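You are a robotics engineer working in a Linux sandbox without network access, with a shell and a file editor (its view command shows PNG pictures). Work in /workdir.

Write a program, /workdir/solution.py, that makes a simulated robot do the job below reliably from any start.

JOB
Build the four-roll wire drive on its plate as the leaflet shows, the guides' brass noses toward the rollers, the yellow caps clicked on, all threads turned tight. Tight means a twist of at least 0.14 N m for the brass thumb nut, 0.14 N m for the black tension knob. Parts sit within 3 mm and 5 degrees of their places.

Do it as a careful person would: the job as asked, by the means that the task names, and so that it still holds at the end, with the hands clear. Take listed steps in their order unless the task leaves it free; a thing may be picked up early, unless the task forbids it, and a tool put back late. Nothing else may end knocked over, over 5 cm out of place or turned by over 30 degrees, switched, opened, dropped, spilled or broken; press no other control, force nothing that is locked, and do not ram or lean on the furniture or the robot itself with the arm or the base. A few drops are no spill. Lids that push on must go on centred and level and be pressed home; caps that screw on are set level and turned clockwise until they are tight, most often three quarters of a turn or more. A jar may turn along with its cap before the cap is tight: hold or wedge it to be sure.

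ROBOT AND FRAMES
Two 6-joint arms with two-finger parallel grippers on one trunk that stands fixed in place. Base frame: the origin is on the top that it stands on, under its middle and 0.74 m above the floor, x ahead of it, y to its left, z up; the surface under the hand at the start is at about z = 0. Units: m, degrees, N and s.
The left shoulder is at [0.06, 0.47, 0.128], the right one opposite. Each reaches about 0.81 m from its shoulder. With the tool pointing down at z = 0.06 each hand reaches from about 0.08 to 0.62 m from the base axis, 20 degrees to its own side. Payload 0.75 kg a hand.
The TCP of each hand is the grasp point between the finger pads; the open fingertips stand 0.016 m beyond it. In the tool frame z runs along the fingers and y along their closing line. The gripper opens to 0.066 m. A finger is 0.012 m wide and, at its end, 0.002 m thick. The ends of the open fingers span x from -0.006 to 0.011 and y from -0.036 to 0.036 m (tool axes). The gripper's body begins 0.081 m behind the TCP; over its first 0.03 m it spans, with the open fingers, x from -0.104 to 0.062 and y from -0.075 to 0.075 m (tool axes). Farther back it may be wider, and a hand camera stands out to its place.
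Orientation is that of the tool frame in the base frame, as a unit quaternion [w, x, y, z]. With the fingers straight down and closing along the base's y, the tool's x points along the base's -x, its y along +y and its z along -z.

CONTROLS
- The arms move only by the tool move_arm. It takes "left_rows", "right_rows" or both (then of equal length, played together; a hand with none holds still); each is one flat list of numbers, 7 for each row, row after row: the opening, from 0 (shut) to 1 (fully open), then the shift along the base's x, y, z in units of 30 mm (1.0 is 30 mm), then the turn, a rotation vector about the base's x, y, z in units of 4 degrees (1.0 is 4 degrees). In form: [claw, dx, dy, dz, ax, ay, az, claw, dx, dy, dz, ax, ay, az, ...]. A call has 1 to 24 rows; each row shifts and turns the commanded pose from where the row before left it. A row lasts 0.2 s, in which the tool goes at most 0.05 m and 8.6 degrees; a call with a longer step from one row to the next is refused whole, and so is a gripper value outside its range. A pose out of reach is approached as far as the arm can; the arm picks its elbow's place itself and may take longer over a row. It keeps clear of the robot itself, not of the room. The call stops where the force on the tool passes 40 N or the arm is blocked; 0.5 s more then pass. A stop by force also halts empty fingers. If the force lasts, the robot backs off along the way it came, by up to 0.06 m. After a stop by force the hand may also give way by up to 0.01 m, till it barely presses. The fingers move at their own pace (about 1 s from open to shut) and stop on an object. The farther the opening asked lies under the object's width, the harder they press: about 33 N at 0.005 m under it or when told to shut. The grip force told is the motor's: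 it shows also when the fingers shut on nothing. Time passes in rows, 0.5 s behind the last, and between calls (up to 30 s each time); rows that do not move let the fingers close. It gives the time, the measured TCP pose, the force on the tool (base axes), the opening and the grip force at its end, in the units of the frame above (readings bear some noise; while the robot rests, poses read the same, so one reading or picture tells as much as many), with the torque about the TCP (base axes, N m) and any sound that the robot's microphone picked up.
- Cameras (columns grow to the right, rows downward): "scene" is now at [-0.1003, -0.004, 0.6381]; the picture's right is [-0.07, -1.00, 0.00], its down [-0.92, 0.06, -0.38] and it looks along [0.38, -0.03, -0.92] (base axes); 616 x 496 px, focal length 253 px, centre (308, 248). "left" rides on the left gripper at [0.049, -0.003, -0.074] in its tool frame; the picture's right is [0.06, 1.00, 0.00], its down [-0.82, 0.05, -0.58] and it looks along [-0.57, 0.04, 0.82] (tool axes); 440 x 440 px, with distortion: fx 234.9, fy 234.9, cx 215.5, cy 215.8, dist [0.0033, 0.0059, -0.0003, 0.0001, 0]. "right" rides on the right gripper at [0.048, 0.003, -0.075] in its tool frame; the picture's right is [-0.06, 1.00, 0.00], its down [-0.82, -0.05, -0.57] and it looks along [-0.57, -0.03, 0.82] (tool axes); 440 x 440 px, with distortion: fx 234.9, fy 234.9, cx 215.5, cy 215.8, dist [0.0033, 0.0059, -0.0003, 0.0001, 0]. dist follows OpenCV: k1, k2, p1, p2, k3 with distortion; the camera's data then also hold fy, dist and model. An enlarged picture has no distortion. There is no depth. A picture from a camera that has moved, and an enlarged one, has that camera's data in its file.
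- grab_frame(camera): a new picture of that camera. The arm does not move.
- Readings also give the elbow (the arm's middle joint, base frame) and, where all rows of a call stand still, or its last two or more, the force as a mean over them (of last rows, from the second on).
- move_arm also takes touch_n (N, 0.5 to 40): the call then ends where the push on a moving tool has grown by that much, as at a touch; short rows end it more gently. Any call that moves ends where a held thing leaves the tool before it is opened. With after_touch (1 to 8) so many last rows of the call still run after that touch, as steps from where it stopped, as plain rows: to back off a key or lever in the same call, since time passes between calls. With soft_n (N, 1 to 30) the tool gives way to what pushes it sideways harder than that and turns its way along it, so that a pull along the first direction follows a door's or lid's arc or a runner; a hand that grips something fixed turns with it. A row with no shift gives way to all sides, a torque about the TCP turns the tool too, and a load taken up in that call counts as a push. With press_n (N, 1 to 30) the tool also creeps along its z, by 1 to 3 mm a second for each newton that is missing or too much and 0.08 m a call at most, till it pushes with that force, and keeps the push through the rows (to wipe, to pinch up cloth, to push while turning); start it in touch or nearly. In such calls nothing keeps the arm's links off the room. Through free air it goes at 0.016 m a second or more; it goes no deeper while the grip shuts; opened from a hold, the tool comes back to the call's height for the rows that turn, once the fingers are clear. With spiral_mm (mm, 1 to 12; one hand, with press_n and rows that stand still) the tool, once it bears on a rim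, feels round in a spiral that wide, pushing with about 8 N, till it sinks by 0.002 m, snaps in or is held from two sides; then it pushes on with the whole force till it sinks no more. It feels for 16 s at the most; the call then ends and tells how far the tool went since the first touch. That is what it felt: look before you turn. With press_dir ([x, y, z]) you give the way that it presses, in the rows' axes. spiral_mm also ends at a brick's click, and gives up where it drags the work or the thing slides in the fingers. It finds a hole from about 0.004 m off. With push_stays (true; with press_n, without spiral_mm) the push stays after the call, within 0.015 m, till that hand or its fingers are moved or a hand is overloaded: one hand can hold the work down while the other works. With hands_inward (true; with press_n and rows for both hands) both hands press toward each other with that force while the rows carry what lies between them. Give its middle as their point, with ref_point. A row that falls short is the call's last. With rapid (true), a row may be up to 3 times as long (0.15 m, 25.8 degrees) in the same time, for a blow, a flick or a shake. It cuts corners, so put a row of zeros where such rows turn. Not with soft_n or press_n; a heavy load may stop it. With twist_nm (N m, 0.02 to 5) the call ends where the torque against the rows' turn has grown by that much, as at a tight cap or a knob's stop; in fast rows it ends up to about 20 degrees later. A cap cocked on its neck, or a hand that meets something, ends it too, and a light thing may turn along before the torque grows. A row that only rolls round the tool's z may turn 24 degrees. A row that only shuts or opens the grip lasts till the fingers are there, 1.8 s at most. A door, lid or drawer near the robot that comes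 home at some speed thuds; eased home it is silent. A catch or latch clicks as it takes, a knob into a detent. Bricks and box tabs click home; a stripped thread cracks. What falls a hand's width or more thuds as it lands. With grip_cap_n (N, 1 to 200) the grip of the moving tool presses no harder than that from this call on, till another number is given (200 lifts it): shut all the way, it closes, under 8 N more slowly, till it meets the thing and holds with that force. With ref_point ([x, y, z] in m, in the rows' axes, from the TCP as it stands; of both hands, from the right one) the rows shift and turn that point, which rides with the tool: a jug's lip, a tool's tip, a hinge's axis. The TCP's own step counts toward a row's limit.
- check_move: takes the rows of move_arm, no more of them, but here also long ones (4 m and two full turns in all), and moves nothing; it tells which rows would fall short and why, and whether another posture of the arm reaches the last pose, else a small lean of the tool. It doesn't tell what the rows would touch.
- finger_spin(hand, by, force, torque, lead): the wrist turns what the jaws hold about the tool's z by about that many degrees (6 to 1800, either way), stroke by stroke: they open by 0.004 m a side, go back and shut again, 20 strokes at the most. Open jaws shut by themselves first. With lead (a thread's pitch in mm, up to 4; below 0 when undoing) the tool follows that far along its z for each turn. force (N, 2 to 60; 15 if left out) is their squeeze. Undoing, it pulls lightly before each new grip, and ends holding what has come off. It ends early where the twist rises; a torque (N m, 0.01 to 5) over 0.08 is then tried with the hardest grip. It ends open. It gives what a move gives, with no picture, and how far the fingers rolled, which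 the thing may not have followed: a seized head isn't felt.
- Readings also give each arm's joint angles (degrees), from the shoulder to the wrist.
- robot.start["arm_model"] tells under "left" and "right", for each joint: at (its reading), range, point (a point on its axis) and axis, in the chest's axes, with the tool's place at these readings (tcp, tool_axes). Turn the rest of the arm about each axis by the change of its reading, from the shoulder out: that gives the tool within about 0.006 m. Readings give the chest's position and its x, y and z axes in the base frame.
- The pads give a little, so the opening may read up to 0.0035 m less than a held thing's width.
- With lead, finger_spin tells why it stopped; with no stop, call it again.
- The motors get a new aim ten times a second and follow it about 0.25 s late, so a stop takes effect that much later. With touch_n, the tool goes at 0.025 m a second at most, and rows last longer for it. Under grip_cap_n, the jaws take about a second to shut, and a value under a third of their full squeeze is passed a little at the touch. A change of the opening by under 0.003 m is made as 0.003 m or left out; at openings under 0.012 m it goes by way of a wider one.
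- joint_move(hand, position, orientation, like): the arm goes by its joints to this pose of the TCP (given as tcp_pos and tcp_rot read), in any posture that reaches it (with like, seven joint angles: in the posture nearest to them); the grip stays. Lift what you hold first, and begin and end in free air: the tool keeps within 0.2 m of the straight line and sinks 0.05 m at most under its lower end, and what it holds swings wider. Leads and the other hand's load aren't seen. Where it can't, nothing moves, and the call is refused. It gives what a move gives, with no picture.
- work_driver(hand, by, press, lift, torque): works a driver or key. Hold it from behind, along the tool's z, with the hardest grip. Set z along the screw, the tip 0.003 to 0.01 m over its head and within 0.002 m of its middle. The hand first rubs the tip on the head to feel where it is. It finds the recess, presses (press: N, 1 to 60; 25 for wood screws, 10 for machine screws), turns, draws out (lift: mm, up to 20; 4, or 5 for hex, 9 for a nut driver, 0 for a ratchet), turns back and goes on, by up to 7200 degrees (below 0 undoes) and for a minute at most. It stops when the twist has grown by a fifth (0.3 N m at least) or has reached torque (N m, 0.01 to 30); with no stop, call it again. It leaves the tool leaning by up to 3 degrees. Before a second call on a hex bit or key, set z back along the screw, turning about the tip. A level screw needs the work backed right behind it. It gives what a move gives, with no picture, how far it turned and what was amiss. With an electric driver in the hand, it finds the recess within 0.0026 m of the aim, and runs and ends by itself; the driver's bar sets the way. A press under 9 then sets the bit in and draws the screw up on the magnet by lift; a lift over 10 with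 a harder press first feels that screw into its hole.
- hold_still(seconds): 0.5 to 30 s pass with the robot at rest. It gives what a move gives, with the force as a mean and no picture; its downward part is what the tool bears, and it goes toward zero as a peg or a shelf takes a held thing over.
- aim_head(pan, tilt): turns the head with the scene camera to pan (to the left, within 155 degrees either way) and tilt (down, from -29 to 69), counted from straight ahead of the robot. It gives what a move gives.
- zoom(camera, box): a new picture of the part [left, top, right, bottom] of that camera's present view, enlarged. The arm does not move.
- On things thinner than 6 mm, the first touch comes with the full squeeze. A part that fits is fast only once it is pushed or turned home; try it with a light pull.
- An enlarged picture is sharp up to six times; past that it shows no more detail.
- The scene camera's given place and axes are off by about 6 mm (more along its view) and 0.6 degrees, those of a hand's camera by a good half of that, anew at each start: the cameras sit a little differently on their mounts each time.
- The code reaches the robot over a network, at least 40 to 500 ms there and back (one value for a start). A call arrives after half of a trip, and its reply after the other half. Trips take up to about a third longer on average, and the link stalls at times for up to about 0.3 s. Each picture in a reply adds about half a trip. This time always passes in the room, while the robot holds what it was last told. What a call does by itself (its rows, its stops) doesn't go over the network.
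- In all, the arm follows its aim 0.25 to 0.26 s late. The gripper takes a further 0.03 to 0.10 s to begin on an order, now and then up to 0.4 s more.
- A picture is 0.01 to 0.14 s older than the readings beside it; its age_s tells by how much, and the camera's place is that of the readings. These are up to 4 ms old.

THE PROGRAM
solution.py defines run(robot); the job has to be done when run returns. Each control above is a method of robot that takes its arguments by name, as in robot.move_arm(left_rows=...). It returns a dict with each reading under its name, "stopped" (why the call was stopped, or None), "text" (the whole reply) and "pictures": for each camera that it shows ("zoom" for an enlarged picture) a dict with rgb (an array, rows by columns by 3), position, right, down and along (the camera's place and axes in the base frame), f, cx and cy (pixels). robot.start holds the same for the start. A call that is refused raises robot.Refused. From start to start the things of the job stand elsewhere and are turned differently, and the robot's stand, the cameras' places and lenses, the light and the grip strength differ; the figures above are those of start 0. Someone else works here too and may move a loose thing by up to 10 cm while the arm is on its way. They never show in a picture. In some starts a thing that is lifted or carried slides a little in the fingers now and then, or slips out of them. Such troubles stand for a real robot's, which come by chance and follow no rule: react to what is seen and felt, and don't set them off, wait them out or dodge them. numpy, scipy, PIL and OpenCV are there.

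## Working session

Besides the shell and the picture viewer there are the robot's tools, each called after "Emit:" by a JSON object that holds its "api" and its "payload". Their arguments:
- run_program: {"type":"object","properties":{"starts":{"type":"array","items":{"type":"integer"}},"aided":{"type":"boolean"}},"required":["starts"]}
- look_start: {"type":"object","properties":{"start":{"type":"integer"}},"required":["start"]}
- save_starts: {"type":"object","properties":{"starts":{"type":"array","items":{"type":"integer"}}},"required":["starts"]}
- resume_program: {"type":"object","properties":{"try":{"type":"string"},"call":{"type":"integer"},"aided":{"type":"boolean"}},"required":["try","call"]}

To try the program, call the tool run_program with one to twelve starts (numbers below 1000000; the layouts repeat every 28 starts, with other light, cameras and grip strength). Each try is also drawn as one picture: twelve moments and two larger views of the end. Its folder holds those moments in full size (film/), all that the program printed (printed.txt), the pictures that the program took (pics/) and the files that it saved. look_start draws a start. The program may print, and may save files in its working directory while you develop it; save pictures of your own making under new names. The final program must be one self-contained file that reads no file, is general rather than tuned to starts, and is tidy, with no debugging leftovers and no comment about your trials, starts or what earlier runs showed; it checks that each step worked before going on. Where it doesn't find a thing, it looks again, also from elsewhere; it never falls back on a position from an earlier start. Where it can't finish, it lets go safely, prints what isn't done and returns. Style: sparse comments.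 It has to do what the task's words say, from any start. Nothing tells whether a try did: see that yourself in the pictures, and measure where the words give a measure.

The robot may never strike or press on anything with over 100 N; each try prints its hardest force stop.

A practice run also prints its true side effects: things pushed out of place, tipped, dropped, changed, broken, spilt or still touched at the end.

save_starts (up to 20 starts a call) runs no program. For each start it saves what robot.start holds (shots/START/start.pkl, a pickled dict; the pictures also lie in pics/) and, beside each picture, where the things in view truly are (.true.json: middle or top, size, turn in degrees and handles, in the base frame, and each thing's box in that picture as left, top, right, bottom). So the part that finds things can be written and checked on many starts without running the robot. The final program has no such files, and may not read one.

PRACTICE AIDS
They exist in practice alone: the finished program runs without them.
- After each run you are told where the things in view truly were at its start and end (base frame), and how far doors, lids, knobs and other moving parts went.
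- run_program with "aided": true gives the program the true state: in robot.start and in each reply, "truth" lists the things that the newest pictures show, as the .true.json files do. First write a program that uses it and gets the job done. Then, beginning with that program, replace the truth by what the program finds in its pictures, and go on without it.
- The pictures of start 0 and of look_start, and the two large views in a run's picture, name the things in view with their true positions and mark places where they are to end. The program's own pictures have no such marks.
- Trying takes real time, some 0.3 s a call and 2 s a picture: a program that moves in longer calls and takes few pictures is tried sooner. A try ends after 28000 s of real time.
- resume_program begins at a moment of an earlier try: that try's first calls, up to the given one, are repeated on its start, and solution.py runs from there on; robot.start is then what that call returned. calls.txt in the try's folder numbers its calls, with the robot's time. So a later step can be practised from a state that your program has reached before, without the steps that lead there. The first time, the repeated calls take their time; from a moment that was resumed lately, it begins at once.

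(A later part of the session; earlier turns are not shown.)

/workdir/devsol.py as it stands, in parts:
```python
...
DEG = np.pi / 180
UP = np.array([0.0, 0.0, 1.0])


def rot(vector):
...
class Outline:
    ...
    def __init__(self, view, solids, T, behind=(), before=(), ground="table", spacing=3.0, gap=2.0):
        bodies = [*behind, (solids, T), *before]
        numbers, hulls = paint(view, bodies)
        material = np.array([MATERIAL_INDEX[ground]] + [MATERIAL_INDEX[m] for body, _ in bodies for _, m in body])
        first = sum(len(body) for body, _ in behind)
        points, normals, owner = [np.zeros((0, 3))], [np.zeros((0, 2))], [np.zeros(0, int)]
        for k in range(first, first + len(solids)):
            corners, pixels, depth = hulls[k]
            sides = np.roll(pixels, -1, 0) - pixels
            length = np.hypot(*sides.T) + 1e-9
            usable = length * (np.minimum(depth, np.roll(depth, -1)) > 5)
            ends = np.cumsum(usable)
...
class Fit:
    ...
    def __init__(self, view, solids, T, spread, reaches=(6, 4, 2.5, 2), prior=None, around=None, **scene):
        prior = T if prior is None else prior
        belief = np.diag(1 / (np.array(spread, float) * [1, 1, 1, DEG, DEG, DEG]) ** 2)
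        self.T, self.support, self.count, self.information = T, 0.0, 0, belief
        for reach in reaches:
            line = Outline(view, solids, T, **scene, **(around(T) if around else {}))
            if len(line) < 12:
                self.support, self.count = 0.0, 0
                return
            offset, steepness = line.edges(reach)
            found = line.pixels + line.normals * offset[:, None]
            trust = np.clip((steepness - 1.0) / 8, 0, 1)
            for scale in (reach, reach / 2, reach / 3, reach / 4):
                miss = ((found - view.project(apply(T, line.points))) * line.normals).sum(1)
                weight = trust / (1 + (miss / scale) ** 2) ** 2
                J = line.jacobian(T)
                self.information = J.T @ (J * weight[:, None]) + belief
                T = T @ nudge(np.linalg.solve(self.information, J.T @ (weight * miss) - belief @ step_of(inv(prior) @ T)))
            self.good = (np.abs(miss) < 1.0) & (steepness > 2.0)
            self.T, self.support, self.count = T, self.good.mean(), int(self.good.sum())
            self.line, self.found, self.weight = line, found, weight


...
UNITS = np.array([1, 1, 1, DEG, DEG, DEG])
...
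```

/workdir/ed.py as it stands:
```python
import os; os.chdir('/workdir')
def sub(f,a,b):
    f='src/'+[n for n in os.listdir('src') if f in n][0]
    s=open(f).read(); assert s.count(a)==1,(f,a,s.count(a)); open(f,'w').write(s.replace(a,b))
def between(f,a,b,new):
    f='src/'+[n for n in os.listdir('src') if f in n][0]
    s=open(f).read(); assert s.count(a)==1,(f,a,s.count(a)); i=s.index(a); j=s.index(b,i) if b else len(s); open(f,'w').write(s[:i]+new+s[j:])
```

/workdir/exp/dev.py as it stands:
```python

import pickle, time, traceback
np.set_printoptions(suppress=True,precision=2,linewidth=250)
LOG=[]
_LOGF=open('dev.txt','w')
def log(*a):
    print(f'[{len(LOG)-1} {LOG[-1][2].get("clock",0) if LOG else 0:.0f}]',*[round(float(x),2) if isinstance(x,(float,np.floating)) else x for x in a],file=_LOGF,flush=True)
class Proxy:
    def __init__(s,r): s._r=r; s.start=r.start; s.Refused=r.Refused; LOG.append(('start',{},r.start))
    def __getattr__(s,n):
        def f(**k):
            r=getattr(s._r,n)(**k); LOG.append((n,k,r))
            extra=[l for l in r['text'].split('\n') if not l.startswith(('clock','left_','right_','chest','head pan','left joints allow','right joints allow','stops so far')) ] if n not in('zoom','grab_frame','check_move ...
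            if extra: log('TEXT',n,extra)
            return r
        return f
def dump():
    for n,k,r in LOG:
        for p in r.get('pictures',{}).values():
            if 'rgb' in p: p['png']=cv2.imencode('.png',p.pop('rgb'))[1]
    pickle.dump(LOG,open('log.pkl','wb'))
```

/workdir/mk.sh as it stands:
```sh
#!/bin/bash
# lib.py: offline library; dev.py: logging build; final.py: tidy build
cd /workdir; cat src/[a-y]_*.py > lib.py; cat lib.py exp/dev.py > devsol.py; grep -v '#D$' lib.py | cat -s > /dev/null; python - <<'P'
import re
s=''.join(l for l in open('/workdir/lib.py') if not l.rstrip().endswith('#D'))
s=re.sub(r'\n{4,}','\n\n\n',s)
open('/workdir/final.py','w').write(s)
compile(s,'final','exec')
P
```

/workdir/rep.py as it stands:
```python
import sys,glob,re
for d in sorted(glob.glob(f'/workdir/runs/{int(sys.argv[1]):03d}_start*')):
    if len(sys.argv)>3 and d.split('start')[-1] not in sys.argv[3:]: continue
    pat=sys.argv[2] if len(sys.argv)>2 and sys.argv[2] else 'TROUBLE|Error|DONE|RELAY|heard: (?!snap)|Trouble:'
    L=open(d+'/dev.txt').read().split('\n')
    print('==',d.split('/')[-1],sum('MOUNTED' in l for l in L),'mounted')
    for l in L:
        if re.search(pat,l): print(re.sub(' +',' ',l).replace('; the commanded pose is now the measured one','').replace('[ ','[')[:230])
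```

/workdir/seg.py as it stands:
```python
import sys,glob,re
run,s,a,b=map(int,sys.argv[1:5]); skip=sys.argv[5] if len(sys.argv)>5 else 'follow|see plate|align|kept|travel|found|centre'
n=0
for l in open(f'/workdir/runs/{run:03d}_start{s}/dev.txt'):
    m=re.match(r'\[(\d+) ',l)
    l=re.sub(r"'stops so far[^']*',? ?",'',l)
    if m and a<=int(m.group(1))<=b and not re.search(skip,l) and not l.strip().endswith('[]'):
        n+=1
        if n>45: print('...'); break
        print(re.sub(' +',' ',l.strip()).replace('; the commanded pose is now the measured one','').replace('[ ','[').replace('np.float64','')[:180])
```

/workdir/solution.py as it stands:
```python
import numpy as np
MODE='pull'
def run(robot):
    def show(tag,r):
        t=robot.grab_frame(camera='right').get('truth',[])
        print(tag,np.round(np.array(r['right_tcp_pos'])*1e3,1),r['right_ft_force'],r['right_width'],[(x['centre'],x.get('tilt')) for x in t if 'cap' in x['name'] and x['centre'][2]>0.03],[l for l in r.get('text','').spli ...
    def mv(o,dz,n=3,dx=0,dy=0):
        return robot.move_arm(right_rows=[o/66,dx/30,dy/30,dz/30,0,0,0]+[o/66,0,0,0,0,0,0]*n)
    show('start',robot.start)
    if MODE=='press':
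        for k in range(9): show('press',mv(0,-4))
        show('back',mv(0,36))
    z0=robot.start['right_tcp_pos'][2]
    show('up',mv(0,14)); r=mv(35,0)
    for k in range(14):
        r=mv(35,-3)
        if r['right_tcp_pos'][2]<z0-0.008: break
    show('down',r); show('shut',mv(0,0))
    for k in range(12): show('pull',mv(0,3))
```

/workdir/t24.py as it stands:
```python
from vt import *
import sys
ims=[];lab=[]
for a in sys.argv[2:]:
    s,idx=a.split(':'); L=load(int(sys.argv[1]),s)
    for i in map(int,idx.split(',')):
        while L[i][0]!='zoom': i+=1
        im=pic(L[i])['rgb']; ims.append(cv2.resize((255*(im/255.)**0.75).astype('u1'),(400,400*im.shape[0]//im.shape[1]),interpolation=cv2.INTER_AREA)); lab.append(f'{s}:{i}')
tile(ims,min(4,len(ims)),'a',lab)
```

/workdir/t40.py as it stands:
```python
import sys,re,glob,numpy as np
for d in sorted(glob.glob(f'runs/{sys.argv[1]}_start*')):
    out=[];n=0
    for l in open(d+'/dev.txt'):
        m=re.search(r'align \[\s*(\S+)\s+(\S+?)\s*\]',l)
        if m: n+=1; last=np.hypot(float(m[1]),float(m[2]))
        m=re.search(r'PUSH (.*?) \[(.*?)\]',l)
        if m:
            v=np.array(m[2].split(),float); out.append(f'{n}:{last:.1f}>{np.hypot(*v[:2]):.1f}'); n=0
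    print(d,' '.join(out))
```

Emit:
{"api": "resume_program", "payload": {"try": "022_start13", "call": 453, "aided": true}}

```text
start 13: the program ran to its end; ended at 720 s after 40 calls; force stops 0; side effects: none; picture: runs/026_start13/film.png
truly, at the start (base frame, m): cream drive gear middle [0.108, -0.048, 0.011], turned -172.0 degrees; black hub gear middle [0.384, 0.27, 0.011], turned 69.0 degrees; red feed roller middle [0.158, -0.268, 0.006], turned 111.0 degrees; black hub gear middle [0.341, 0.392, 0.011], turned 157.0 degrees; red feed roller middle [0.429, -0.321, 0.006], turned 50.0 degrees; black hub gear middle [0.472, 0.385, 0.011], turned -55.0 degrees; green pressure roller middle [0.159, 0.025, 0.006], turned -65.0 degrees; black hub gear middle [0.534, 0.259, 0.011], turned -134.0 degrees; green pressure roller middle [0.335, -0.271, 0.006], turned -128.0 degrees; blue inlet guide middle [0.191, 0.384, 0.016], turned 169.0 degrees; white middle guide middle [0.305, 0.203, 0.016], turned -176.0 degrees; orange outlet guide middle [0.503, 0.116, 0.016], turned 161.0 degrees; brass thumb nut middle [0.218, -0.232, 0.015], turned -121.0 degrees; brass thumb nut middle [0.194, -0.044, 0.015], turned 136.0 degrees; yellow axle cap middle [0.493, -0.073, 0.007], turned -25.0 degrees; yellow axle cap middle [0.351, -0.118, 0.007], turned 59.0 degrees
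truly, at the end (base frame, m): cream drive gear middle [0.278, 0.02, 0.055], turned -174.0 degrees; black hub gear middle [0.296, -0.018, 0.055], turned 57.0 degrees; red feed roller middle [0.296, -0.018, 0.06], turned -161.0 degrees; black hub gear middle [0.334, 0.058, 0.055], turned 135.0 degrees; red feed roller middle [0.295, 0.058, 0.06], turned 74.0 degrees; black hub gear middle [0.296, 0.058, 0.055], turned -136.0 degrees; green pressure roller middle [0.333, 0.059, 0.06], turned -17.0 degrees; black hub gear middle [0.334, -0.018, 0.055], turned -134.0 degrees; green pressure roller middle [0.334, -0.017, 0.06], turned -128.0 degrees; blue inlet guide middle [0.315, 0.095, 0.058], turned -90.0 degrees; white middle guide middle [0.315, 0.02, 0.058], turned 90.0 degrees; orange outlet guide middle [0.315, -0.055, 0.058], turned -90.0 degrees; brass thumb nut middle [0.218, -0.232, 0.015], turned -121.0 degrees; brass thumb nut middle [0.194, -0.044, 0.015], turned 136.0 degrees; yellow axle cap middle [0.334, 0.058, 0.074], turned -11.0 degrees; yellow axle cap middle [0.351, -0.118, 0.007], turned 59.0 degrees
start [336.3  64.3  96.8] [3.9, 7.2, 4.3] 0.0 [([0.334, 0.058, 0.074], 0)] []
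up [336.   64.  116.1] [-6.0, -9.6, -2.0] 0.0 [([0.334, 0.058, 0.074], 0)] []
down [336.6  65.2  84.1] [3.2, 5.0, 1.1] 0.0351 [([0.334, 0.058, 0.074], 0)] []
shut [336.6  64.8  83.2] [3.8, 6.5, 2.2] 0.0246 [([0.334, 0.058, 0.074], 0)] []
pull [336.6  64.8  83.2] [1.2, 0.3, -4.2] 0.0246 [([0.334, 0.058, 0.074], 0)] []
pull [336.5  64.8  83.3] [-0.7, -2.2, -10.5] 0.0246 [([0.334, 0.058, 0.074], 0)] []
pull [336.5  64.7  83.4] [-1.4, -3.0, -13.0] 0.0246 [([0.334, 0.058, 0.074], 0)] []
pull [335.9  64.1  84.4] [-1.3, -4.0, -13.0] 0.0249 [([0.334, 0.058, 0.074], 0)] []
pull [335.7  63.4  85.5] [-2.1, -5.1, -14.3] 0.0249 [([0.334, 0.058, 0.074], 0)] []
pull [335.4  62.6  87.8] [-2.6, -7.5, -15.2] 0.0249 [([0.334, 0.058, 0.074], 0)] []
pull [334.9  62.1  89.4] [-4.2, -8.9, -15.2] 0.0249 [([0.334, 0.058, 0.074], 0)] []
pull [334.5  61.1  92.3] [-5.8, -9.0, -15.3] 0.0244 [([0.334, 0.058, 0.074], 0)] []
pull [334.3  61.   92.6] [-4.3, -9.1, -14.9] 0.0244 [([0.334, 0.058, 0.074], 0)] []
pull [335.5  63.8 107.8] [1.1, 1.9, 0.9] 0.0 [([0.334, 0.058, 0.074], 0)] ['stopped in row 3 (right hand): the held thing left the tool; the commanded pose is now the measured one']
pull [335.2  63.3 107.8] [0.1, 0.6, -0.8] 0.0 [([0.334, 0.058, 0.074], 0)] []
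pull [335.   63.1 112.2] [-2.9, -6.4, -1.7] 0.0 [([0.334, 0.058, 0.074], 0)] []
```

```bash
cd /workdir && python seg.py 022 2 385 445 | cut -c1-170; python seg.py 022 12 555 566 | cut -c1-220; python t24.py 022 2:430,436
```

```text
[386 491] WIGGLE 2 [-0.76 0.05 4.77 -0.09 0.55 -0.31] [-0.3 -0.8 0.2]
[387 0] hold 1 0.68 197 [1.2 0.06 -1.22 0.33 0.51 0. ] width 12.4
[388 0] ENTERED 10 [-0.26 -0.28 4.03 0.05 0.74 0.18] [-0.3 -0.8 0.2]
[393 0] PRESSED 3 0 [-0.43 -0.03 -0.43 0.23 -0.03 -0.16] [-0.5 1.7 -0.6]
[396 0] INSPECT blue inlet guide (left) 0.99
[396 0] MOUNTED blue inlet guide (left)
[397 0] plan orange outlet guide (right) left [200.54 461.6 -0.06] pick 0 -20 12.0 30.0
[400 0] plan orange outlet guide (right) left [203.2 461.14 -0.19] pick 0 -20 12.0 30.0
[401 505] TEXT move_arm ["left hand out of reach, approached as far as the arm can: row 4 (row 4: the arm would meet the robot's body; short by 0.005 m and 0.0 degrees)"]
[401 505] TROUBLE orange outlet guide (right) the left arm did not get there: out of reach
[404 0] plan orange outlet guide (right) left [203.2 461.14 -0.19] pick 0 -30 12.0 30.0
[407 0] plan orange outlet guide (right) left [202.48 461.1 0.33] pick 0 -30 12.0 30.0
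[409 0] at part 0.9 0.84 [202.59 461.51 1.16] [0.11 0.41 0.83]
[411 515] gripped 12.4 32.7
[413 0] hold 1 0.92 294 [-1.31 -0.05 -0.3 -0.04 1.06 -0.19] width 12.4
[416 0] hold 1 0.9 289 [-1.06 -0.02 -0.44 -0.17 0.44 -0.1 ] width 12.4
[420 528] PUSH orange outlet guide (right) [-0.55 -0.75 6.42 0.54 -0.53 0.62] [-0.5 1.8 0.6]
[422 0] ENTERED 10 [-0.19 -1.14 6.51 0.72 -0.4 0.64] [-0.5 1.8 0.6]
[427 0] PRESSED 3 0 [-0.1 -1.59 0.32 0.08 -0.17 -0.36] [-3. 4.3 0.5]
[430 0] INSPECT orange outlet guide (right) 0.19
[430 0] TROUBLE orange outlet guide (right) the orange outlet guide (right) did not stay in its place
[436 0] INSPECT orange outlet guide (right) 0.94
[441 554] gripped 12.4 33.1
[442 0] hold 1 0.62 195 [0.66 -0.04 -0.14 0.11 0.58 0.05] width 12.4
[555 0] INSPECT brass thumb nut (front left) 0.73
[557 763] MOUNTED brass thumb nut (front left)
[558 0] REFUSED right [48.46 -347.51 31.26] 2.36 right hand would fall short: row 7, 8 (row 7: the arm would meet the robot's body; short by 0.029 m and 1.0 degrees; no clear post
[559 0] plan brass thumb nut (front right) right [49.52 -351.47 -0.01] pick 90 -25 10.08 40.0
[562 0] plan brass thumb nut (front right) right [48.6 -349.01 0.18] pick 105 -30 4.66 34.0
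[563 774] TEXT move_arm ["right hand out of reach, approached as far as the arm can: row 4 (row 4: the arm would meet the robot's body; short by 0.003 m and 0.0 degrees)", "stopped
[563 774] TROUBLE brass thumb nut (front right) the right arm did not get there: stopped in row 5 (right hand): the arm was blocked (arm near the robot's body)
[566 0] plan brass thumb nut (front right) right [48.6 -349.01 0.18] pick 105 -25 10.97 40.0
```

View /workdir/v/a.png

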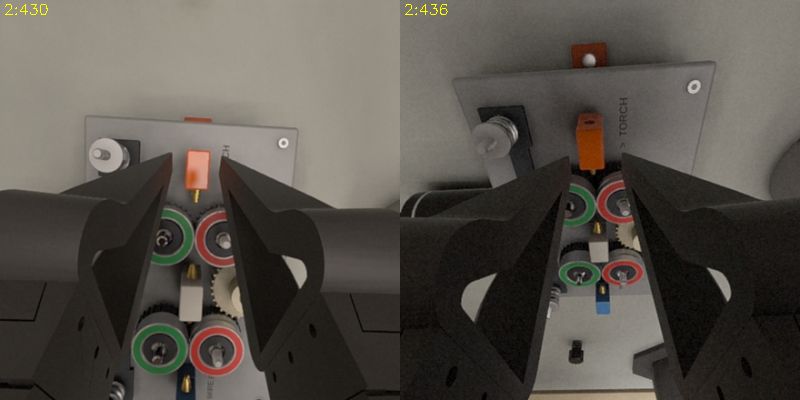

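```bash
cd /workdir && cat src/e_calib.py; grep -n "prior=\|around=\|\.line\b\|\.found\|\.weight\|\.solid\b\|\.good\|ground=\|gap=\|\.information\|\.rgb" src/*.py | cut -c1-160; python -m pyflakes final.py 2>&1 | head; awk 'length>125' final.py | wc -l; wc final.py
```

```text
# ---------------------------------------------------------------- calibration

UNITS = np.array([1, 1, 1, DEG, DEG, DEG])


class Sighting:
    """A fitted pose in a hand camera's frame, weighted by the fit's and the readings' uncertainty."""

    def __init__(self, arm, view, fit):
        R, t = fit.T[:3, :3], fit.T[:3, 3]
        carry = np.block([[R, np.cross(t, R.T).T], [np.zeros((3, 3)), R]])
        spread = carry @ np.linalg.inv(fit.information) @ carry.T + np.diag((UNITS * ([0.25] * 3 + [0.08] * 3)) ** 2)
        self.arm, self.q, self.T = arm, view.q, fit.T
        self.weight = np.linalg.cholesky(np.linalg.inv(spread)).T

    def miss(self, expected):
        return self.weight @ step_of(expected @ inv(self.T))


class Calibration:
    """Solves for the joints' errors, the cameras' mounts and the plate's place from what the hands saw."""

    ARM_SPREAD = np.array([2, 2, 2, 3, 3, 3, 0.15, 0.15, 0.3, 5, 5, 5, 0.35, 0.35, 0.35])
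    PLATE_SPREAD = np.array([8, 8, 0.3, 0.8])

    def __init__(self, arms, plate):
        self.arms, self.plate, self.first_plate = arms, plate, plate
        self.of_fingers, self.of_plate = [], []
        self.x = np.zeros(34)

    def adopt(self, x):
        for arm, part in zip(self.arms, x[:30].reshape(2, 15)):
            arm.errors, arm.mount = part[:9], arm.reported_mount @ nudge(part[9:] * UNITS)
        self.plate = self.first_plate @ upright(x[30:33], x[33])

    def misses(self, x):
        self.adopt(x)
        return np.concatenate([x / np.r_[self.ARM_SPREAD, self.ARM_SPREAD, self.PLATE_SPREAD],
                               *(s.miss(inv(s.arm.mount)) for s in self.of_fingers),
                               *(s.miss(inv(s.arm.true_pose(s.q) @ s.arm.mount) @ self.plate) for s in self.of_plate)])

    def solve(self):
        self.x = least_squares(self.misses, self.x, loss="soft_l1", f_scale=3, max_nfev=15, ftol=1e-3).x
        self.adopt(self.x)

    def see_fingers(self, arm, view):
        solids, T = view.fingers[0]
        start, _ = sweep(view, solids, [pose((0, 0, depth)) @ T for depth in (-8, -4, 0, 4, 8)], 36, 3)
        fit = Fit(view, solids, start, [5, 5, 5, 0.4, 0.4, 0.4], (8, 5, 3, 2, 2))
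        log('fingers', arm.side, fit.support, fit.count, step_of(fit.T @ arm.reported_mount) / UNITS) #D
        if fit.support > 0.5 and fit.count > 40:
            self.of_fingers.append(Sighting(arm, view, fit))
            self.solve()
            return True
        return False


src/c_fit.py:7:        self.rgb = np.asarray(picture["rgb"])
src/c_fit.py:8:        self.smooth = cv2.GaussianBlur(self.rgb.astype(np.float32), (0, 0), 0.7)
src/c_fit.py:9:        self.size = np.array(self.rgb.shape[1::-1])
src/c_fit.py:48:    numbers = np.zeros(view.rgb.shape[:2], np.int16)
src/c_fit.py:64:    def __init__(self, view, solids, T, behind=(), before=(), ground="table", spacing=3.0, gap=2.0):
src/c_fit.py:97:        self.solid = owner[keep] - first - 1
src/c_fit.py:134:    def __init__(self, view, solids, T, spread, reaches=(6, 4, 2.5, 2), prior=None, around=None, **scene):
src/c_fit.py:137:        self.T, self.support, self.count, self.information = T, 0.0, 0, belief
src/c_fit.py:150:                self.information = J.T @ (J * weight[:, None]) + belief
src/c_fit.py:151:                T = T @ nudge(np.linalg.solve(self.information, J.T @ (weight * miss) - belief @ step_of(inv(prior) @ T)))
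src/c_fit.py:152:            self.good = (np.abs(miss) < 1.0) & (steepness > 2.0)
src/c_fit.py:153:            self.T, self.support, self.count = T, self.good.mean(), int(self.good.sum())
src/c_fit.py:154:            self.line, self.found, self.weight = line, found, weight
src/e_calib.py:12:        spread = carry @ np.linalg.inv(fit.information) @ carry.T + np.diag((UNITS * ([0.25] * 3 + [0.08] * 3)) ** 2)
src/e_calib.py:14:        self.weight = np.linalg.cholesky(np.linalg.inv(spread)).T
src/e_calib.py:17:        return self.weight @ step_of(expected @ inv(self.T))
src/e_detect.py:44:        cv2.line(edge, (0, 20 + slant), (210, 20 - slant), 1.0)
python3.13: No module named pyflakes
6
 1791 10954 88972 final.py
```

```bash
cd /workdir && python - <<'P'
from ed import *
sub('fit','behind=(), before=(), ground="table", spacing=3.0, gap=2.0):','behind=(), before=(), spacing=3.0, gap=2.0):')
sub('fit','MATERIAL_INDEX[ground]','MATERIAL_INDEX["table"]')
sub('fit','        self.solid = owner[keep] - first - 1\n','')
sub('fit','''reaches=(6, 4, 2.5, 2), prior=None, around=None, **scene):
        prior = T if prior is None else prior
        belief = np.diag(1 / (np.array(spread, float) * [1, 1, 1, DEG, DEG, DEG]) ** 2)''','''reaches, **scene):
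        prior, belief = T, np.diag(1 / (spread * UNITS) ** 2)''')
sub('fit',', **scene, **(around(T) if around else {}))',', **scene)')
sub('fit','''            self.good = (np.abs(miss) < 1.0) & (steepness > 2.0)
            self.T, self.support, self.count = T, self.good.mean(), int(self.good.sum())
            self.line, self.found, self.weight = line, found, weight
''','''            on_edge = (np.abs(miss) < 1.0) & (steepness > 2.0)
            self.T, self.support, self.count = T, on_edge.mean(), int(on_edge.sum())
            self.line, self.good = line, on_edge #D
''')
sub('calib','UNITS = np.array([1, 1, 1, DEG, DEG, DEG])\n\n\n','')
sub('geo','UP = np.array([0.0, 0.0, 1.0])\n','UP = np.array([0.0, 0.0, 1.0])\nUNITS = np.array([1, 1, 1, DEG, DEG, DEG])\n')
P
./mk.sh; grep -n "Fit(" src/*.py | cut -c1-190; cp devsol.py solution.py
```

```text
src/e_calib.py:46:        fit = Fit(view, solids, start, [5, 5, 5, 0.4, 0.4, 0.4], (8, 5, 3, 2, 2))
src/e_detect.py:155:    return Fit(view, stance.seen(T), T, [5, 5, 0.8, 0.2, 0.2, 10], (max(3, 2 * scale), 2.5, 2), before=fixtures, spacing=2.0)
src/f_bench.py:104:            fit = Fit(close, plate_solids(inv(T)[:3, 3]), T, [6, 6, 8, 0.6, 0.6, 3], (16, 10, 6, 3, 2))
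src/f_bench.py:120:            fit = Fit(view, solids, T, [10, 10, 10, 5, 5, 5], (10, 8, 6, 4, 2.5, 2), before=before)
src/f_bench.py:122:            fit = Fit(view, solids, T, [3, 3, 3, 1, 1, 1], (5, 3, 2), before=before)
src/g_job.py:55:        as_before = Fit(view, self.solids, self.in_camera, [0.005] * 6, (2,), **scene).support if self.support else 0.0
src/g_job.py:67:            fits.append(Fit(view, self.solids, T, [3, 3, 3, 0.5, 2, 3], (6, 4, 3, 2, 2), **scene))
src/g_job.py:227:        fit = Fit(view, solids, T, [1, 1, 1, 0.2, 0.2, 5], (5, 2.5, 2), before=fixtures, spacing=2.0)
src/g_job.py:438:            evidence = Fit(view, kind.plain, T, [0.3, 0.3, 0.5, 0.1, 0.1, 1], (3, 2), before=view.fingers, spacing=2.0).support
```

Emit:
{"api": "run_program", "payload": {"starts": [0,11,14,15,16,17,18,19]}}

```text
start 0: the program ran to its end; ended at 1316 s after 813 calls; force stops 0; side effects: none; picture: runs/027_start0/film.png
truly, at the start (base frame, m): cream drive gear middle [0.284, 0.35, 0.011], turned 120.0 degrees; black hub gear middle [0.349, 0.236, 0.011], turned 141.0 degrees; red feed roller middle [0.457, -0.173, 0.006], turned 170.0 degrees; black hub gear middle [0.165, -0.004, 0.011], turned -100.0 degrees; red feed roller middle [0.306, -0.36, 0.006], turned 38.0 degrees; black hub gear middle [0.391, 0.063, 0.011], turned -35.0 degrees; green pressure roller middle [0.286, -0.496, 0.006], turned -139.0 degrees; black hub gear middle [0.112, 0.064, 0.011], turned -41.0 degrees; green pressure roller middle [0.462, -0.355, 0.006], turned -104.0 degrees; blue inlet guide middle [0.34, 0.159, 0.016], turned 124.0 degrees; white middle guide middle [0.426, 0.211, 0.016], turned -50.0 degrees; orange outlet guide middle [0.225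, 0.078, 0.016], turned -172.0 degrees; brass thumb nut middle [0.401, -0.277, 0.015], turned -102.0 degrees; brass thumb nut middle [0.217, -0.182, 0.015], turned 89.0 degrees; yellow axle cap middle [0.207, -0.37, 0.007], turned 125.0 degrees; yellow axle cap middle [0.372, -0.34, 0.007], turned 112.0 degrees
truly, at the end (base frame, m): cream drive gear middle [0.278, -0.08, 0.055], turned 75.0 degrees; black hub gear middle [0.334, -0.042, 0.055], turned 160.0 degrees; red feed roller middle [0.296, -0.118, 0.06], turned 51.0 degrees; red feed roller middle [0.296, -0.042, 0.06], turned 81.0 degrees; black hub gear middle [0.334, -0.118, 0.055], turned 42.0 degrees; green pressure roller middle [0.334, -0.117, 0.06], turned -108.0 degrees; green pressure roller middle [0.334, -0.042, 0.06], turned -85.0 degrees; blue inlet guide middle [0.315, -0.004, 0.058], turned -90.0 degrees; white middle guide middle [0.315, -0.08, 0.058], turned -90.0 degrees; orange outlet guide middle [0.315, -0.155, 0.058], turned -90.0 degrees; brass thumb nut middle [0.296, -0.042, 0.081], turned -66.0 degrees; brass thumb nut middle [0.296, -0.118, 0.081], turned 149.0 degrees; yellow axle cap middle [0.334, -0.042, 0.074], turned 157.0 degrees; yellow axle cap middle [0.334, -0.118, 0.073], turned 127.0 degrees; black tension knob middle [0.369, 0.006, 0.084], turned 13.0 degrees; black tension knob middle [0.369, -0.166, 0.084], turned 22.0 degrees
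The wire drive is built.

start 11: the program ran to its end; ended at 1426 s after 862 calls; force stops 0; side effects: none; picture: runs/027_start11/film.png
truly, at the start (base frame, m): cream drive gear middle [0.152, 0.093, 0.011], turned -151.0 degrees; black hub gear middle [0.433, 0.095, 0.011], turned -168.0 degrees; red feed roller middle [0.313, -0.376, 0.006], turned 171.0 degrees; black hub gear middle [0.138, 0.213, 0.011], turned -65.0 degrees; red feed roller middle [0.299, -0.241, 0.006], turned 84.0 degrees; black hub gear middle [0.379, 0.018, 0.011], turned 45.0 degrees; green pressure roller middle [0.383, -0.156, 0.006], turned 19.0 degrees; black hub gear middle [0.314, 0.109, 0.011], turned -122.0 degrees; green pressure roller middle [0.177, -0.031, 0.006], turned -36.0 degrees; blue inlet guide middle [0.293, 0.37, 0.016], turned -138.0 degrees; white middle guide middle [0.233, 0.277, 0.016], turned 111.0 degrees; orange outlet guide middle [0.219, 0.088, 0.016], turned 169.0 degrees; brass thumb nut middle [0.456, -0.136, 0.015], turned 44.0 degrees; brass thumb nut middle [0.326, -0.318, 0.015], turned 5.0 degrees; yellow axle cap middle [0.428, -0.363, 0.007], turned -31.0 degrees; yellow axle cap middle [0.1, -0.155, 0.007], turned -84.0 degrees
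truly, at the end (base frame, m): cream drive gear middle [0.228, -0.08, 0.055], turned -166.0 degrees; black hub gear middle [0.246, -0.118, 0.055], turned 145.0 degrees; red feed roller middle [0.246, -0.042, 0.06], turned 169.0 degrees; black hub gear middle [0.284, -0.042, 0.055], turned -18.0 degrees; red feed roller middle [0.246, -0.118, 0.06], turned 137.0 degrees; black hub gear middle [0.284, -0.118, 0.055], turned -91.0 degrees; green pressure roller middle [0.284, -0.043, 0.06], turned 102.0 degrees; black hub gear middle [0.246, -0.042, 0.055], turned -152.0 degrees; green pressure roller middle [0.284, -0.119, 0.06], turned -2.0 degrees; blue inlet guide middle [0.265, -0.004, 0.058], turned -90.0 degrees; white middle guide middle [0.265, -0.08, 0.058], turned 90.0 degrees; orange outlet guide middle [0.265, -0.156, 0.058], turned -90.0 degrees; brass thumb nut middle [0.246, -0.118, 0.081], turned 14.0 degrees; brass thumb nut middle [0.246, -0.042, 0.081], turned 39.0 degrees; yellow axle cap middle [0.284, -0.042, 0.073], turned 13.0 degrees; yellow axle cap middle [0.284, -0.118, 0.073], turned -84.0 degrees
The wire drive is built.

start 14: the program ran to its end; ended at 1763 s after 890 calls; force stops 0; side effects: none; picture: runs/027_start14/film.png
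truly, at the start (base frame, m): cream drive gear middle [0.224, 0.28, 0.011], turned 82.0 degrees; black hub gear middle [0.338, 0.1, 0.011], turned 165.0 degrees; red feed roller middle [0.129, -0.103, 0.006], turned 3.0 degrees; black hub gear middle [0.15, 0.2, 0.011], turned 146.0 degrees; red feed roller middle [0.391, -0.428, 0.006], turned 61.0 degrees; black hub gear middle [0.381, -0.124, 0.011], turned 171.0 degrees; green pressure roller middle [0.213, -0.343, 0.006], turned 101.0 degrees; black hub gear middle [0.029, 0.328, 0.011], turned -148.0 degrees; green pressure roller middle [0.315, -0.244, 0.006], turned 20.0 degrees; blue inlet guide middle [0.27, 0.117, 0.016], turned 13.0 degrees; white middle guide middle [0.324, 0.365, 0.016], turned 156.0 degrees; orange outlet guide middle [0.127, 0.059, 0.016], turned 0.0 degrees; brass thumb nut middle [0.0, -0.254, 0.015], turned -82.0 degrees; brass thumb nut middle [0.414, -0.258, 0.015], turned 78.0 degrees; yellow axle cap middle [0.123, -0.006, 0.007], turned -121.0 degrees; yellow axle cap middle [0.302, -0.353, 0.007], turned 83.0 degrees
truly, at the end (base frame, m): cream drive gear middle [0.178, -0.03, 0.055], turned 68.0 degrees; black hub gear middle [0.196, -0.068, 0.055], turned -180.0 degrees; red feed roller middle [0.196, -0.068, 0.06], turned -108.0 degrees; black hub gear middle [0.234, 0.008, 0.055], turned -170.0 degrees; red feed roller middle [0.196, 0.008, 0.06], turned 92.0 degrees; black hub gear middle [0.196, 0.008, 0.055], turned 145.0 degrees; green pressure roller middle [0.234, -0.068, 0.06], turned 86.0 degrees; black hub gear middle [0.234, -0.068, 0.055], turned -15.0 degrees; green pressure roller middle [0.234, 0.008, 0.06], turned 5.0 degrees; blue inlet guide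 middle [0.215, 0.045, 0.058], turned -90.0 degrees; white middle guide middle [0.215, -0.03, 0.058], turned 90.0 degrees; orange outlet guide middle [0.127, 0.059, 0.016], turned 0.0 degrees; brass thumb nut middle [0.0, -0.254, 0.015], turned -82.0 degrees; brass thumb nut middle [0.414, -0.258, 0.015], turned 78.0 degrees; yellow axle cap middle [0.123, -0.006, 0.007], turned -121.0 degrees; yellow axle cap middle [0.302, -0.353, 0.007], turned 83.0 degrees
Stopped: no orange outlet guide was found within reach. Not done: orange outlet guide (right), yellow axle cap (rear left), yellow axle cap (rear right), brass thumb nut (front left), brass thumb nut (front right), black tension knob (left), black tension knob (right).

start 15: the program ran to its end; ended at 1762 s after 898 calls; force stops 0; side effects: none; picture: runs/027_start15/film.png
truly, at the start (base frame, m): cream drive gear middle [0.399, 0.107, 0.011], turned 95.0 degrees; black hub gear middle [0.178, 0.182, 0.011], turned 28.0 degrees; red feed roller middle [0.04, 0.132, 0.006], turned -52.0 degrees; black hub gear middle [0.248, 0.202, 0.011], turned -106.0 degrees; red feed roller middle [0.123, -0.282, 0.006], turned 21.0 degrees; black hub gear middle [0.201, 0.323, 0.011], turned 39.0 degrees; green pressure roller middle [0.329, -0.08, 0.006], turned -169.0 degrees; black hub gear middle [0.036, 0.27, 0.011], turned 11.0 degrees; green pressure roller middle [0.309, -0.341, 0.006], turned -94.0 degrees; blue inlet guide middle [0.036, 0.345, 0.016], turned 125.0 degrees; white middle guide middle [0.391, 0.229, 0.016], turned -125.0 degrees; orange outlet guide middle [0.258, 0.435, 0.016], turned 102.0 degrees; brass thumb nut middle [0.065, -0.192, 0.015], turned 47.0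 degrees; brass thumb nut middle [0.419, -0.078, 0.015], turned 27.0 degrees; yellow axle cap middle [0.362, -0.33, 0.007], turned -151.0 degrees; yellow axle cap middle [0.211, -0.162, 0.007], turned -111.0 degrees
truly, at the end (base frame, m): cream drive gear middle [0.178, 0.02, 0.055], turned 80.0 degrees; black hub gear middle [0.196, -0.018, 0.055], turned 57.0 degrees; red feed roller middle [0.197, -0.018, 0.06], turned -67.0 degrees; black hub gear middle [0.196, 0.058, 0.055], turned -140.0 degrees; red feed roller middle [0.197, 0.059, 0.06], turned -23.0 degrees; black hub gear middle [0.234, -0.018, 0.055], turned 55.0 degrees; green pressure roller middle [0.234, 0.058, 0.06], turned 72.0 degrees; black hub gear middle [0.234, 0.058, 0.055], turned 86.0 degrees; green pressure roller middle [0.233, -0.019, 0.06], turned -95.0 degrees; blue inlet guide middle [0.215, 0.096, 0.058], turned -91.0 degrees; white middle guide middle [0.215, 0.02, 0.058], turned -90.0 degrees; orange outlet guide middle [0.215, -0.055, 0.058], turned -90.0 degrees; brass thumb nut middle [0.196, -0.018, 0.081], turned 97.0 degrees; brass thumb nut middle [0.196, 0.058, 0.081], turned 26.0 degrees; yellow axle cap middle [0.234, 0.058, 0.073], turned -107.0 degrees; yellow axle cap middle [0.234, -0.018, 0.073], turned -84.0 degrees
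The wire drive is built.

start 16: the program ran to its end; ended at 1093 s after 726 calls; force stops 0; side effects: none; picture: runs/027_start16/film.png
truly, at the start (base frame, m): cream drive gear middle [0.334, 0.338, 0.011], turned -143.0 degrees; black hub gear middle [0.24, 0.201, 0.011], turned -73.0 degrees; red feed roller middle [0.352, -0.211, 0.006], turned 113.0 degrees; black hub gear middle [0.184, 0.297, 0.011], turned 156.0 degrees; red feed roller middle [0.43, -0.341, 0.006], turned -79.0 degrees; black hub gear middle [0.114, 0.115, 0.011], turned 92.0 degrees; green pressure roller middle [0.424, 0.025, 0.006], turned -175.0 degrees; black hub gear middle [0.12, 0.202, 0.011], turned -52.0 degrees; green pressure roller middle [0.176, -0.147, 0.006], turned -166.0 degrees; blue inlet guide middle [0.397, 0.187, 0.016], turned 37.0 degrees; white middle guide middle [0.335, 0.253, 0.016], turned -97.0 degrees; orange outlet guide middle [0.478, 0.197, 0.016], turned -25.0 degrees; brass thumb nut middle [0.212, -0.474, 0.015], turned 116.0 degrees; brass thumb nut middle [0.276, -0.421, 0.015], turned -4.0 degrees; yellow axle cap middle [0.43, 0.082, 0.007], turned -38.0 degrees; yellow axle cap middle [0.139, -0.206, 0.007], turned -116.0 degrees
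truly, at the end (base frame, m): cream drive gear middle [0.228, -0.03, 0.055], turned 172.0 degrees; black hub gear middle [0.246, 0.008, 0.055], turned -104.0 degrees; red feed roller middle [0.246, -0.068, 0.06], turned -128.0 degrees; black hub gear middle [0.284, -0.068, 0.055], turned -174.0 degrees; red feed roller middle [0.246, 0.008, 0.06], turned -78.0 degrees; black hub gear middle [0.246, -0.068, 0.055], turned 107.0 degrees; green pressure roller middle [0.285, -0.068, 0.06], turned -114.0 degrees; black hub gear middle [0.284, 0.008, 0.055], turned -8.0 degrees; green pressure roller middle [0.284, 0.008, 0.06], turned -166.0 degrees; blue inlet guide middle [0.265, 0.045, 0.058], turned -90.0 degrees; white middle guide middle [0.265, -0.03, 0.058], turned -90.0 degrees; orange outlet guide middle [0.265, -0.105, 0.058], turned -89.0 degrees; brass thumb nut middle [0.246, -0.068, 0.081], turned -177.0 degrees; brass thumb nut middle [0.246, 0.008, 0.081], turned 56.0 degrees; yellow axle cap middle [0.284, 0.008, 0.074], turned -38.0 degrees; yellow axle cap middle [0.284, -0.068, 0.074], turned -132.0 degrees
The wire drive is built.

start 17: the program ran to its end; ended at 1236 s after 809 calls; force stops 0; side effects: none; picture: runs/027_start17/film.png
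truly, at the start (base frame, m): cream drive gear middle [0.462, 0.244, 0.011], turned 70.0 degrees; black hub gear middle [0.484, 0.397, 0.011], turned 124.0 degrees; red feed roller middle [0.196, -0.311, 0.006], turned -8.0 degrees; black hub gear middle [0.148, 0.218, 0.011], turned -144.0 degrees; red feed roller middle [0.159, 0.077, 0.006], turned -25.0 degrees; black hub gear middle [0.291, 0.403, 0.011], turned 33.0 degrees; green pressure roller middle [0.23, -0.108, 0.006], turned 167.0 degrees; black hub gear middle [0.325, 0.238, 0.011], turned -7.0 degrees; green pressure roller middle [0.441, 0.137, 0.006], turned 4.0 degrees; blue inlet guide middle [0.225, 0.501, 0.016], turned -15.0 degrees; white middle guide middle [0.205, 0.142, 0.016], turned -121.0 degrees; orange outlet guide middle [0.36, 0.36, 0.016], turned 104.0 degrees; brass thumb nut middle [0.503, -0.349, 0.015], turned -166.0 degrees; brass thumb nut middle [0.406, -0.321, 0.015], turned 5.0 degrees; yellow axle cap middle [0.215, -0.042, 0.007], turned -109.0 degrees; yellow axle cap middle [0.466, -0.177, 0.007], turned 165.0 degrees
truly, at the end (base frame, m): cream drive gear middle [0.278, 0.07, 0.055], turned 41.0 degrees; black hub gear middle [0.296, 0.108, 0.055], turned 49.0 degrees; red feed roller middle [0.296, 0.032, 0.06], turned 98.0 degrees; black hub gear middle [0.334, 0.108, 0.055], turned -101.0 degrees; red feed roller middle [0.297, 0.108, 0.06], turned 79.0 degrees; black hub gear middle [0.334, 0.032, 0.055], turned 19.0 degrees; green pressure roller middle [0.334, 0.108, 0.06], turned -147.0 degrees; black hub gear middle [0.296, 0.032, 0.055], turned -5.0 degrees; green pressure roller middle [0.334, 0.032, 0.06], turned 65.0 degrees; blue inlet guide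 middle [0.315, 0.146, 0.058], turned -90.0 degrees; white middle guide middle [0.315, 0.07, 0.058], turned -90.0 degrees; orange outlet guide middle [0.315, -0.005, 0.058], turned -90.0 degrees; brass thumb nut middle [0.296, 0.032, 0.081], turned -117.0 degrees; brass thumb nut middle [0.296, 0.108, 0.081], turned 56.0 degrees; yellow axle cap middle [0.334, 0.108, 0.073], turned -18.0 degrees; yellow axle cap middle [0.334, 0.032, 0.074], turned 90.0 degrees
The wire drive is built.

start 18: the program ran to its end; ended at 1313 s after 764 calls; force stops 0; side effects: none; picture: runs/027_start18/film.png
truly, at the start (base frame, m): cream drive gear middle [0.395, 0.421, 0.011], turned 151.0 degrees; black hub gear middle [0.378, 0.223, 0.011], turned -80.0 degrees; red feed roller middle [0.095, 0.079, 0.006], turned -51.0 degrees; black hub gear middle [0.372, 0.092, 0.011], turned 2.0 degrees; red feed roller middle [0.419, -0.186, 0.006], turned -178.0 degrees; black hub gear middle [0.154, 0.198, 0.011], turned 82.0 degrees; green pressure roller middle [0.308, -0.304, 0.006], turned 120.0 degrees; black hub gear middle [0.382, 0.34, 0.011], turned 60.0 degrees; green pressure roller middle [0.338, -0.127, 0.006], turned -169.0 degrees; blue inlet guide middle [0.33, 0.189, 0.016], turned 71.0 degrees; white middle guide middle [0.322, 0.355, 0.016], turned 124.0 degrees; orange outlet guide middle [0.227, 0.18, 0.016], turned -112.0 degrees; brass thumb nut middle [0.151, -0.31, 0.015], turned 13.0 degrees; brass thumb nut middle [0.15, -0.185, 0.015], turned 66.0 degrees; yellow axle cap middle [0.431, 0.089, 0.007], turned -175.0 degrees; yellow axle cap middle [0.332, -0.207, 0.007], turned -30.0 degrees
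truly, at the end (base frame, m): cream drive gear middle [0.228, 0.02, 0.055], turned 92.0 degrees; black hub gear middle [0.246, 0.058, 0.055], turned -127.0 degrees; red feed roller middle [0.246, -0.018, 0.06], turned 54.0 degrees; black hub gear middle [0.284, -0.018, 0.055], turned -28.0 degrees; red feed roller middle [0.246, 0.058, 0.06], turned 167.0 degrees; black hub gear middle [0.284, 0.058, 0.055], turned 115.0 degrees; green pressure roller middle [0.284, -0.017, 0.06], turned 120.0 degrees; black hub gear middle [0.246, -0.018, 0.055], turned 46.0 degrees; green pressure roller middle [0.284, 0.058, 0.06], turned 132.0 degrees; blue inlet guide middle [0.265, 0.095, 0.058], turned -90.0 degrees; white middle guide middle [0.265, 0.02, 0.058], turned 90.0 degrees; orange outlet guide middle [0.265, -0.055, 0.058], turned -90.0 degrees; brass thumb nut middle [0.246, -0.018, 0.081], turned 28.0 degrees; brass thumb nut middle [0.246, 0.058, 0.081], turned 66.0 degrees; yellow axle cap middle [0.284, 0.058, 0.073], turned -145.0 degrees; yellow axle cap middle [0.284, -0.018, 0.073], turned -15.0 degrees
The wire drive is built.

start 19: the program ran to its end; ended at 1345 s after 798 calls; force stops 0; side effects: none; picture: runs/027_start19/film.png
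truly, at the start (base frame, m): cream drive gear middle [0.231, 0.38, 0.011], turned -82.0 degrees; black hub gear middle [0.428, 0.138, 0.011], turned 22.0 degrees; red feed roller middle [0.298, -0.119, 0.006], turned -118.0 degrees; black hub gear middle [0.066, 0.208, 0.011], turned -93.0 degrees; red feed roller middle [0.154, -0.22, 0.006], turned -52.0 degrees; black hub gear middle [0.45, 0.377, 0.011], turned -141.0 degrees; green pressure roller middle [0.215, 0.102, 0.006], turned 98.0 degrees; black hub gear middle [0.356, 0.476, 0.011], turned -52.0 degrees; green pressure roller middle [0.232, -0.365, 0.006], turned -77.0 degrees; blue inlet guide middle [0.166, 0.186, 0.016], turned 126.0 degrees; white middle guide middle [0.47, 0.503, 0.016], turned 126.0 degrees; orange outlet guide middle [0.322, 0.426, 0.016], turned -7.0 degrees; brass thumb nut middle [0.375, -0.275, 0.015], turned -32.0 degrees; brass thumb nut middle [0.377, -0.147, 0.015], turned 165.0 degrees; yellow axle cap middle [0.192, -0.068, 0.007], turned 133.0 degrees; yellow axle cap middle [0.032, -0.182, 0.007], turned -146.0 degrees
truly, at the end (base frame, m): cream drive gear middle [0.278, 0.07, 0.055], turned -112.0 degrees; black hub gear middle [0.334, 0.032, 0.055], turned -21.0 degrees; red feed roller middle [0.296, 0.108, 0.06], turned -178.0 degrees; black hub gear middle [0.334, 0.108, 0.055], turned -18.0 degrees; red feed roller middle [0.296, 0.032, 0.06], turned 39.0 degrees; black hub gear middle [0.296, 0.108, 0.055], turned 146.0 degrees; green pressure roller middle [0.334, 0.108, 0.06], turned 69.0 degrees; green pressure roller middle [0.333, 0.031, 0.06], turned -76.0 degrees; blue inlet guide middle [0.315, 0.146, 0.058], turned -90.0 degrees; white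 middle guide middle [0.315, 0.07, 0.058], turned 90.0 degrees; orange outlet guide middle [0.315, -0.006, 0.058], turned -90.0 degrees; brass thumb nut middle [0.296, 0.108, 0.081], turned 30.0 degrees; brass thumb nut middle [0.296, 0.032, 0.081], turned -176.0 degrees; yellow axle cap middle [0.334, 0.108, 0.073], turned 163.0 degrees; yellow axle cap middle [0.334, 0.032, 0.074], turned 168.0 degrees; black tension knob middle [0.369, 0.156, 0.084], turned 82.0 degrees
The wire drive is built.
```

```bash
cd /workdir; python rep.py 027 'TROUBLE|Error|RELAY|UNSEEN' | cut -c1-175 | head -70; python t40.py 027 | tail -10
```

```text
== 027_start0 18 mounted
[209 347] TROUBLE red feed roller (front left) the right arm did not get there: stopped in row 5 (right hand): the held thing left the tool
== 027_start11 18 mounted
[106 181] TROUBLE black hub gear (front right) the right arm did not get there: stopped in row 4 (right hand): the held thing left the tool
[195 344] TROUBLE black hub gear (rear right) the fingers missed the black hub gear
[342 555] TROUBLE green pressure roller (rear right) the right arm did not get there: stopped in row 6 (right hand): the held thing left the tool
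[360 0] RELAY right [150. -90. 6.] False 30 20
== 027_start14 11 mounted
[147 0] UNSEEN black hub gear [348.46 224.41 -0.12] 0.57
[218 0] RELAY left [345. 120. 6.] False 255 20
[362 585] TROUBLE blue inlet guide (left) the left arm did not get there: stopped in row 5 (left hand): the held thing left the tool
[460 0] TROUBLE orange outlet guide (right) no orange outlet guide was found within reach
[513 0] TROUBLE orange outlet guide (right) no orange outlet guide was found within reach
[566 0] TROUBLE orange outlet guide (right) no orange outlet guide was found within reach
[619 0] TROUBLE orange outlet guide (right) no orange outlet guide was found within reach
[672 0] TROUBLE orange outlet guide (right) no orange outlet guide was found within reach
[725 0] TROUBLE orange outlet guide (right) no orange outlet guide was found within reach
[778 0] TROUBLE orange outlet guide (right) no orange outlet guide was found within reach
[831 0] TROUBLE orange outlet guide (right) no orange outlet guide was found within reach
[884 0] TROUBLE orange outlet guide (right) no orange outlet guide was found within reach
== 027_start15 18 mounted
[642 1212] TROUBLE brass thumb nut (front right) the brass thumb nut (front right) could not be lined up
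== 027_start16 18 mounted
== 027_start17 18 mounted
[487 0] RELAY right [195. -75. 14.5] False 60 0
== 027_start18 18 mounted
[114 201] TROUBLE black hub gear (rear left) the left arm did not get there: stopped in row 5 (left hand): the held thing left the tool
== 027_start19 18 mounted
[480 0] RELAY right [195. -75. 14.5] False 75 0
runs/027_start0 5:0.6>0.4 10:1.3>0.4 3:0.2>2.5 2:0.5>0.2 8:0.9>0.5 4:0.3>0.3 6:0.8>0.9 2:0.3>0.6 5:0.1>0.6 2:0.2>0.8 3:0.5>0.5 4:0.4>0.8 7:0.2>0.5 5:0.6>0.2 6:0.5>0.7 2:0.2>0.5 9:0.3>1.3 5:0.4>1.5
runs/027_start11 4:0.3>0.2 5:0.1>0.3 6:0.5>0.4 6:0.7>0.2 3:0.3>0.5 2:0.3>0.6 7:0.7>1.8 7:0.3>0.9 3:0.5>0.3 5:0.5>0.6 6:0.4>1.0 4:0.4>1.4 7:0.5>0.6 2:0.4>0.6 3:0.5>1.8 2:0.5>0.4 6:0.7>1.4 2:0.3>1.3
runs/027_start14 4:0.3>0.3 4:0.4>0.4 6:0.3>0.7 1:0.4>0.1 1:0.5>1.1 5:0.6>0.7 2:0.5>0.5 5:0.4>1.0 3:0.4>0.4 6:0.7>0.7 9:0.4>1.1
runs/027_start15 6:0.6>0.7 4:0.4>0.1 6:0.4>0.2 3:0.3>0.7 8:1.0>0.5 7:0.4>0.5 4:0.5>0.2 4:0.4>0.5 8:0.6>0.5 4:0.3>1.4 2:0.4>1.4 11:0.6>0.4 4:0.5>0.8 3:0.5>0.5 9:0.9>0.5 19:0.6>1.5 8:0.5>0.9 10:0.6>0.8
runs/027_start16 6:0.6>0.4 3:0.2>0.1 3:0.4>0.3 3:0.3>0.4 2:0.5>0.3 4:0.4>0.7 2:0.5>0.5 3:0.3>0.9 3:0.4>0.5 4:0.2>1.2 2:0.5>0.7 5:0.6>0.7 4:0.1>0.4 2:0.1>0.4 2:0.0>0.3 2:0.5>0.4 8:0.9>1.7 2:0.1>0.7
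runs/027_start17 9:0.7>0.1 3:0.5>0.2 6:0.4>0.0 4:0.4>0.4 9:0.4>0.5 3:0.4>2.7 2:0.3>0.6 2:0.4>0.3 4:0.4>0.7 6:0.7>0.8 2:0.5>0.2 11:1.0>0.2 2:0.5>0.4 5:0.6>0.1 9:0.6>0.4 5:0.6>0.3 2:0.5>1.1 4:0.6>1.8
runs/027_start18 2:0.1>0.3 5:0.5>0.4 2:0.2>0.2 3:0.4>0.5 2:0.1>1.4 4:0.4>0.5 3:0.4>0.2 2:0.4>0.4 2:0.1>0.4 9:0.9>0.7 2:0.1>0.9 4:0.2>0.7 2:0.2>0.7 6:0.6>0.9 3:0.3>0.3 4:0.6>0.4 2:0.3>0.9 7:0.1>0.6
runs/027_start19 2:0.4>0.5 3:0.3>0.1 3:0.2>0.3 8:0.3>0.2 4:0.5>0.2 7:0.4>1.0 5:0.5>0.4 5:0.3>0.6 4:0.4>0.5 6:0.7>0.7 2:0.3>1.7 6:0.7>0.4 6:0.3>0.2 2:0.3>0.4 1:0.1>0.5 3:0.5>0.1 4:0.5>1.4 10:0.4>1.7
```

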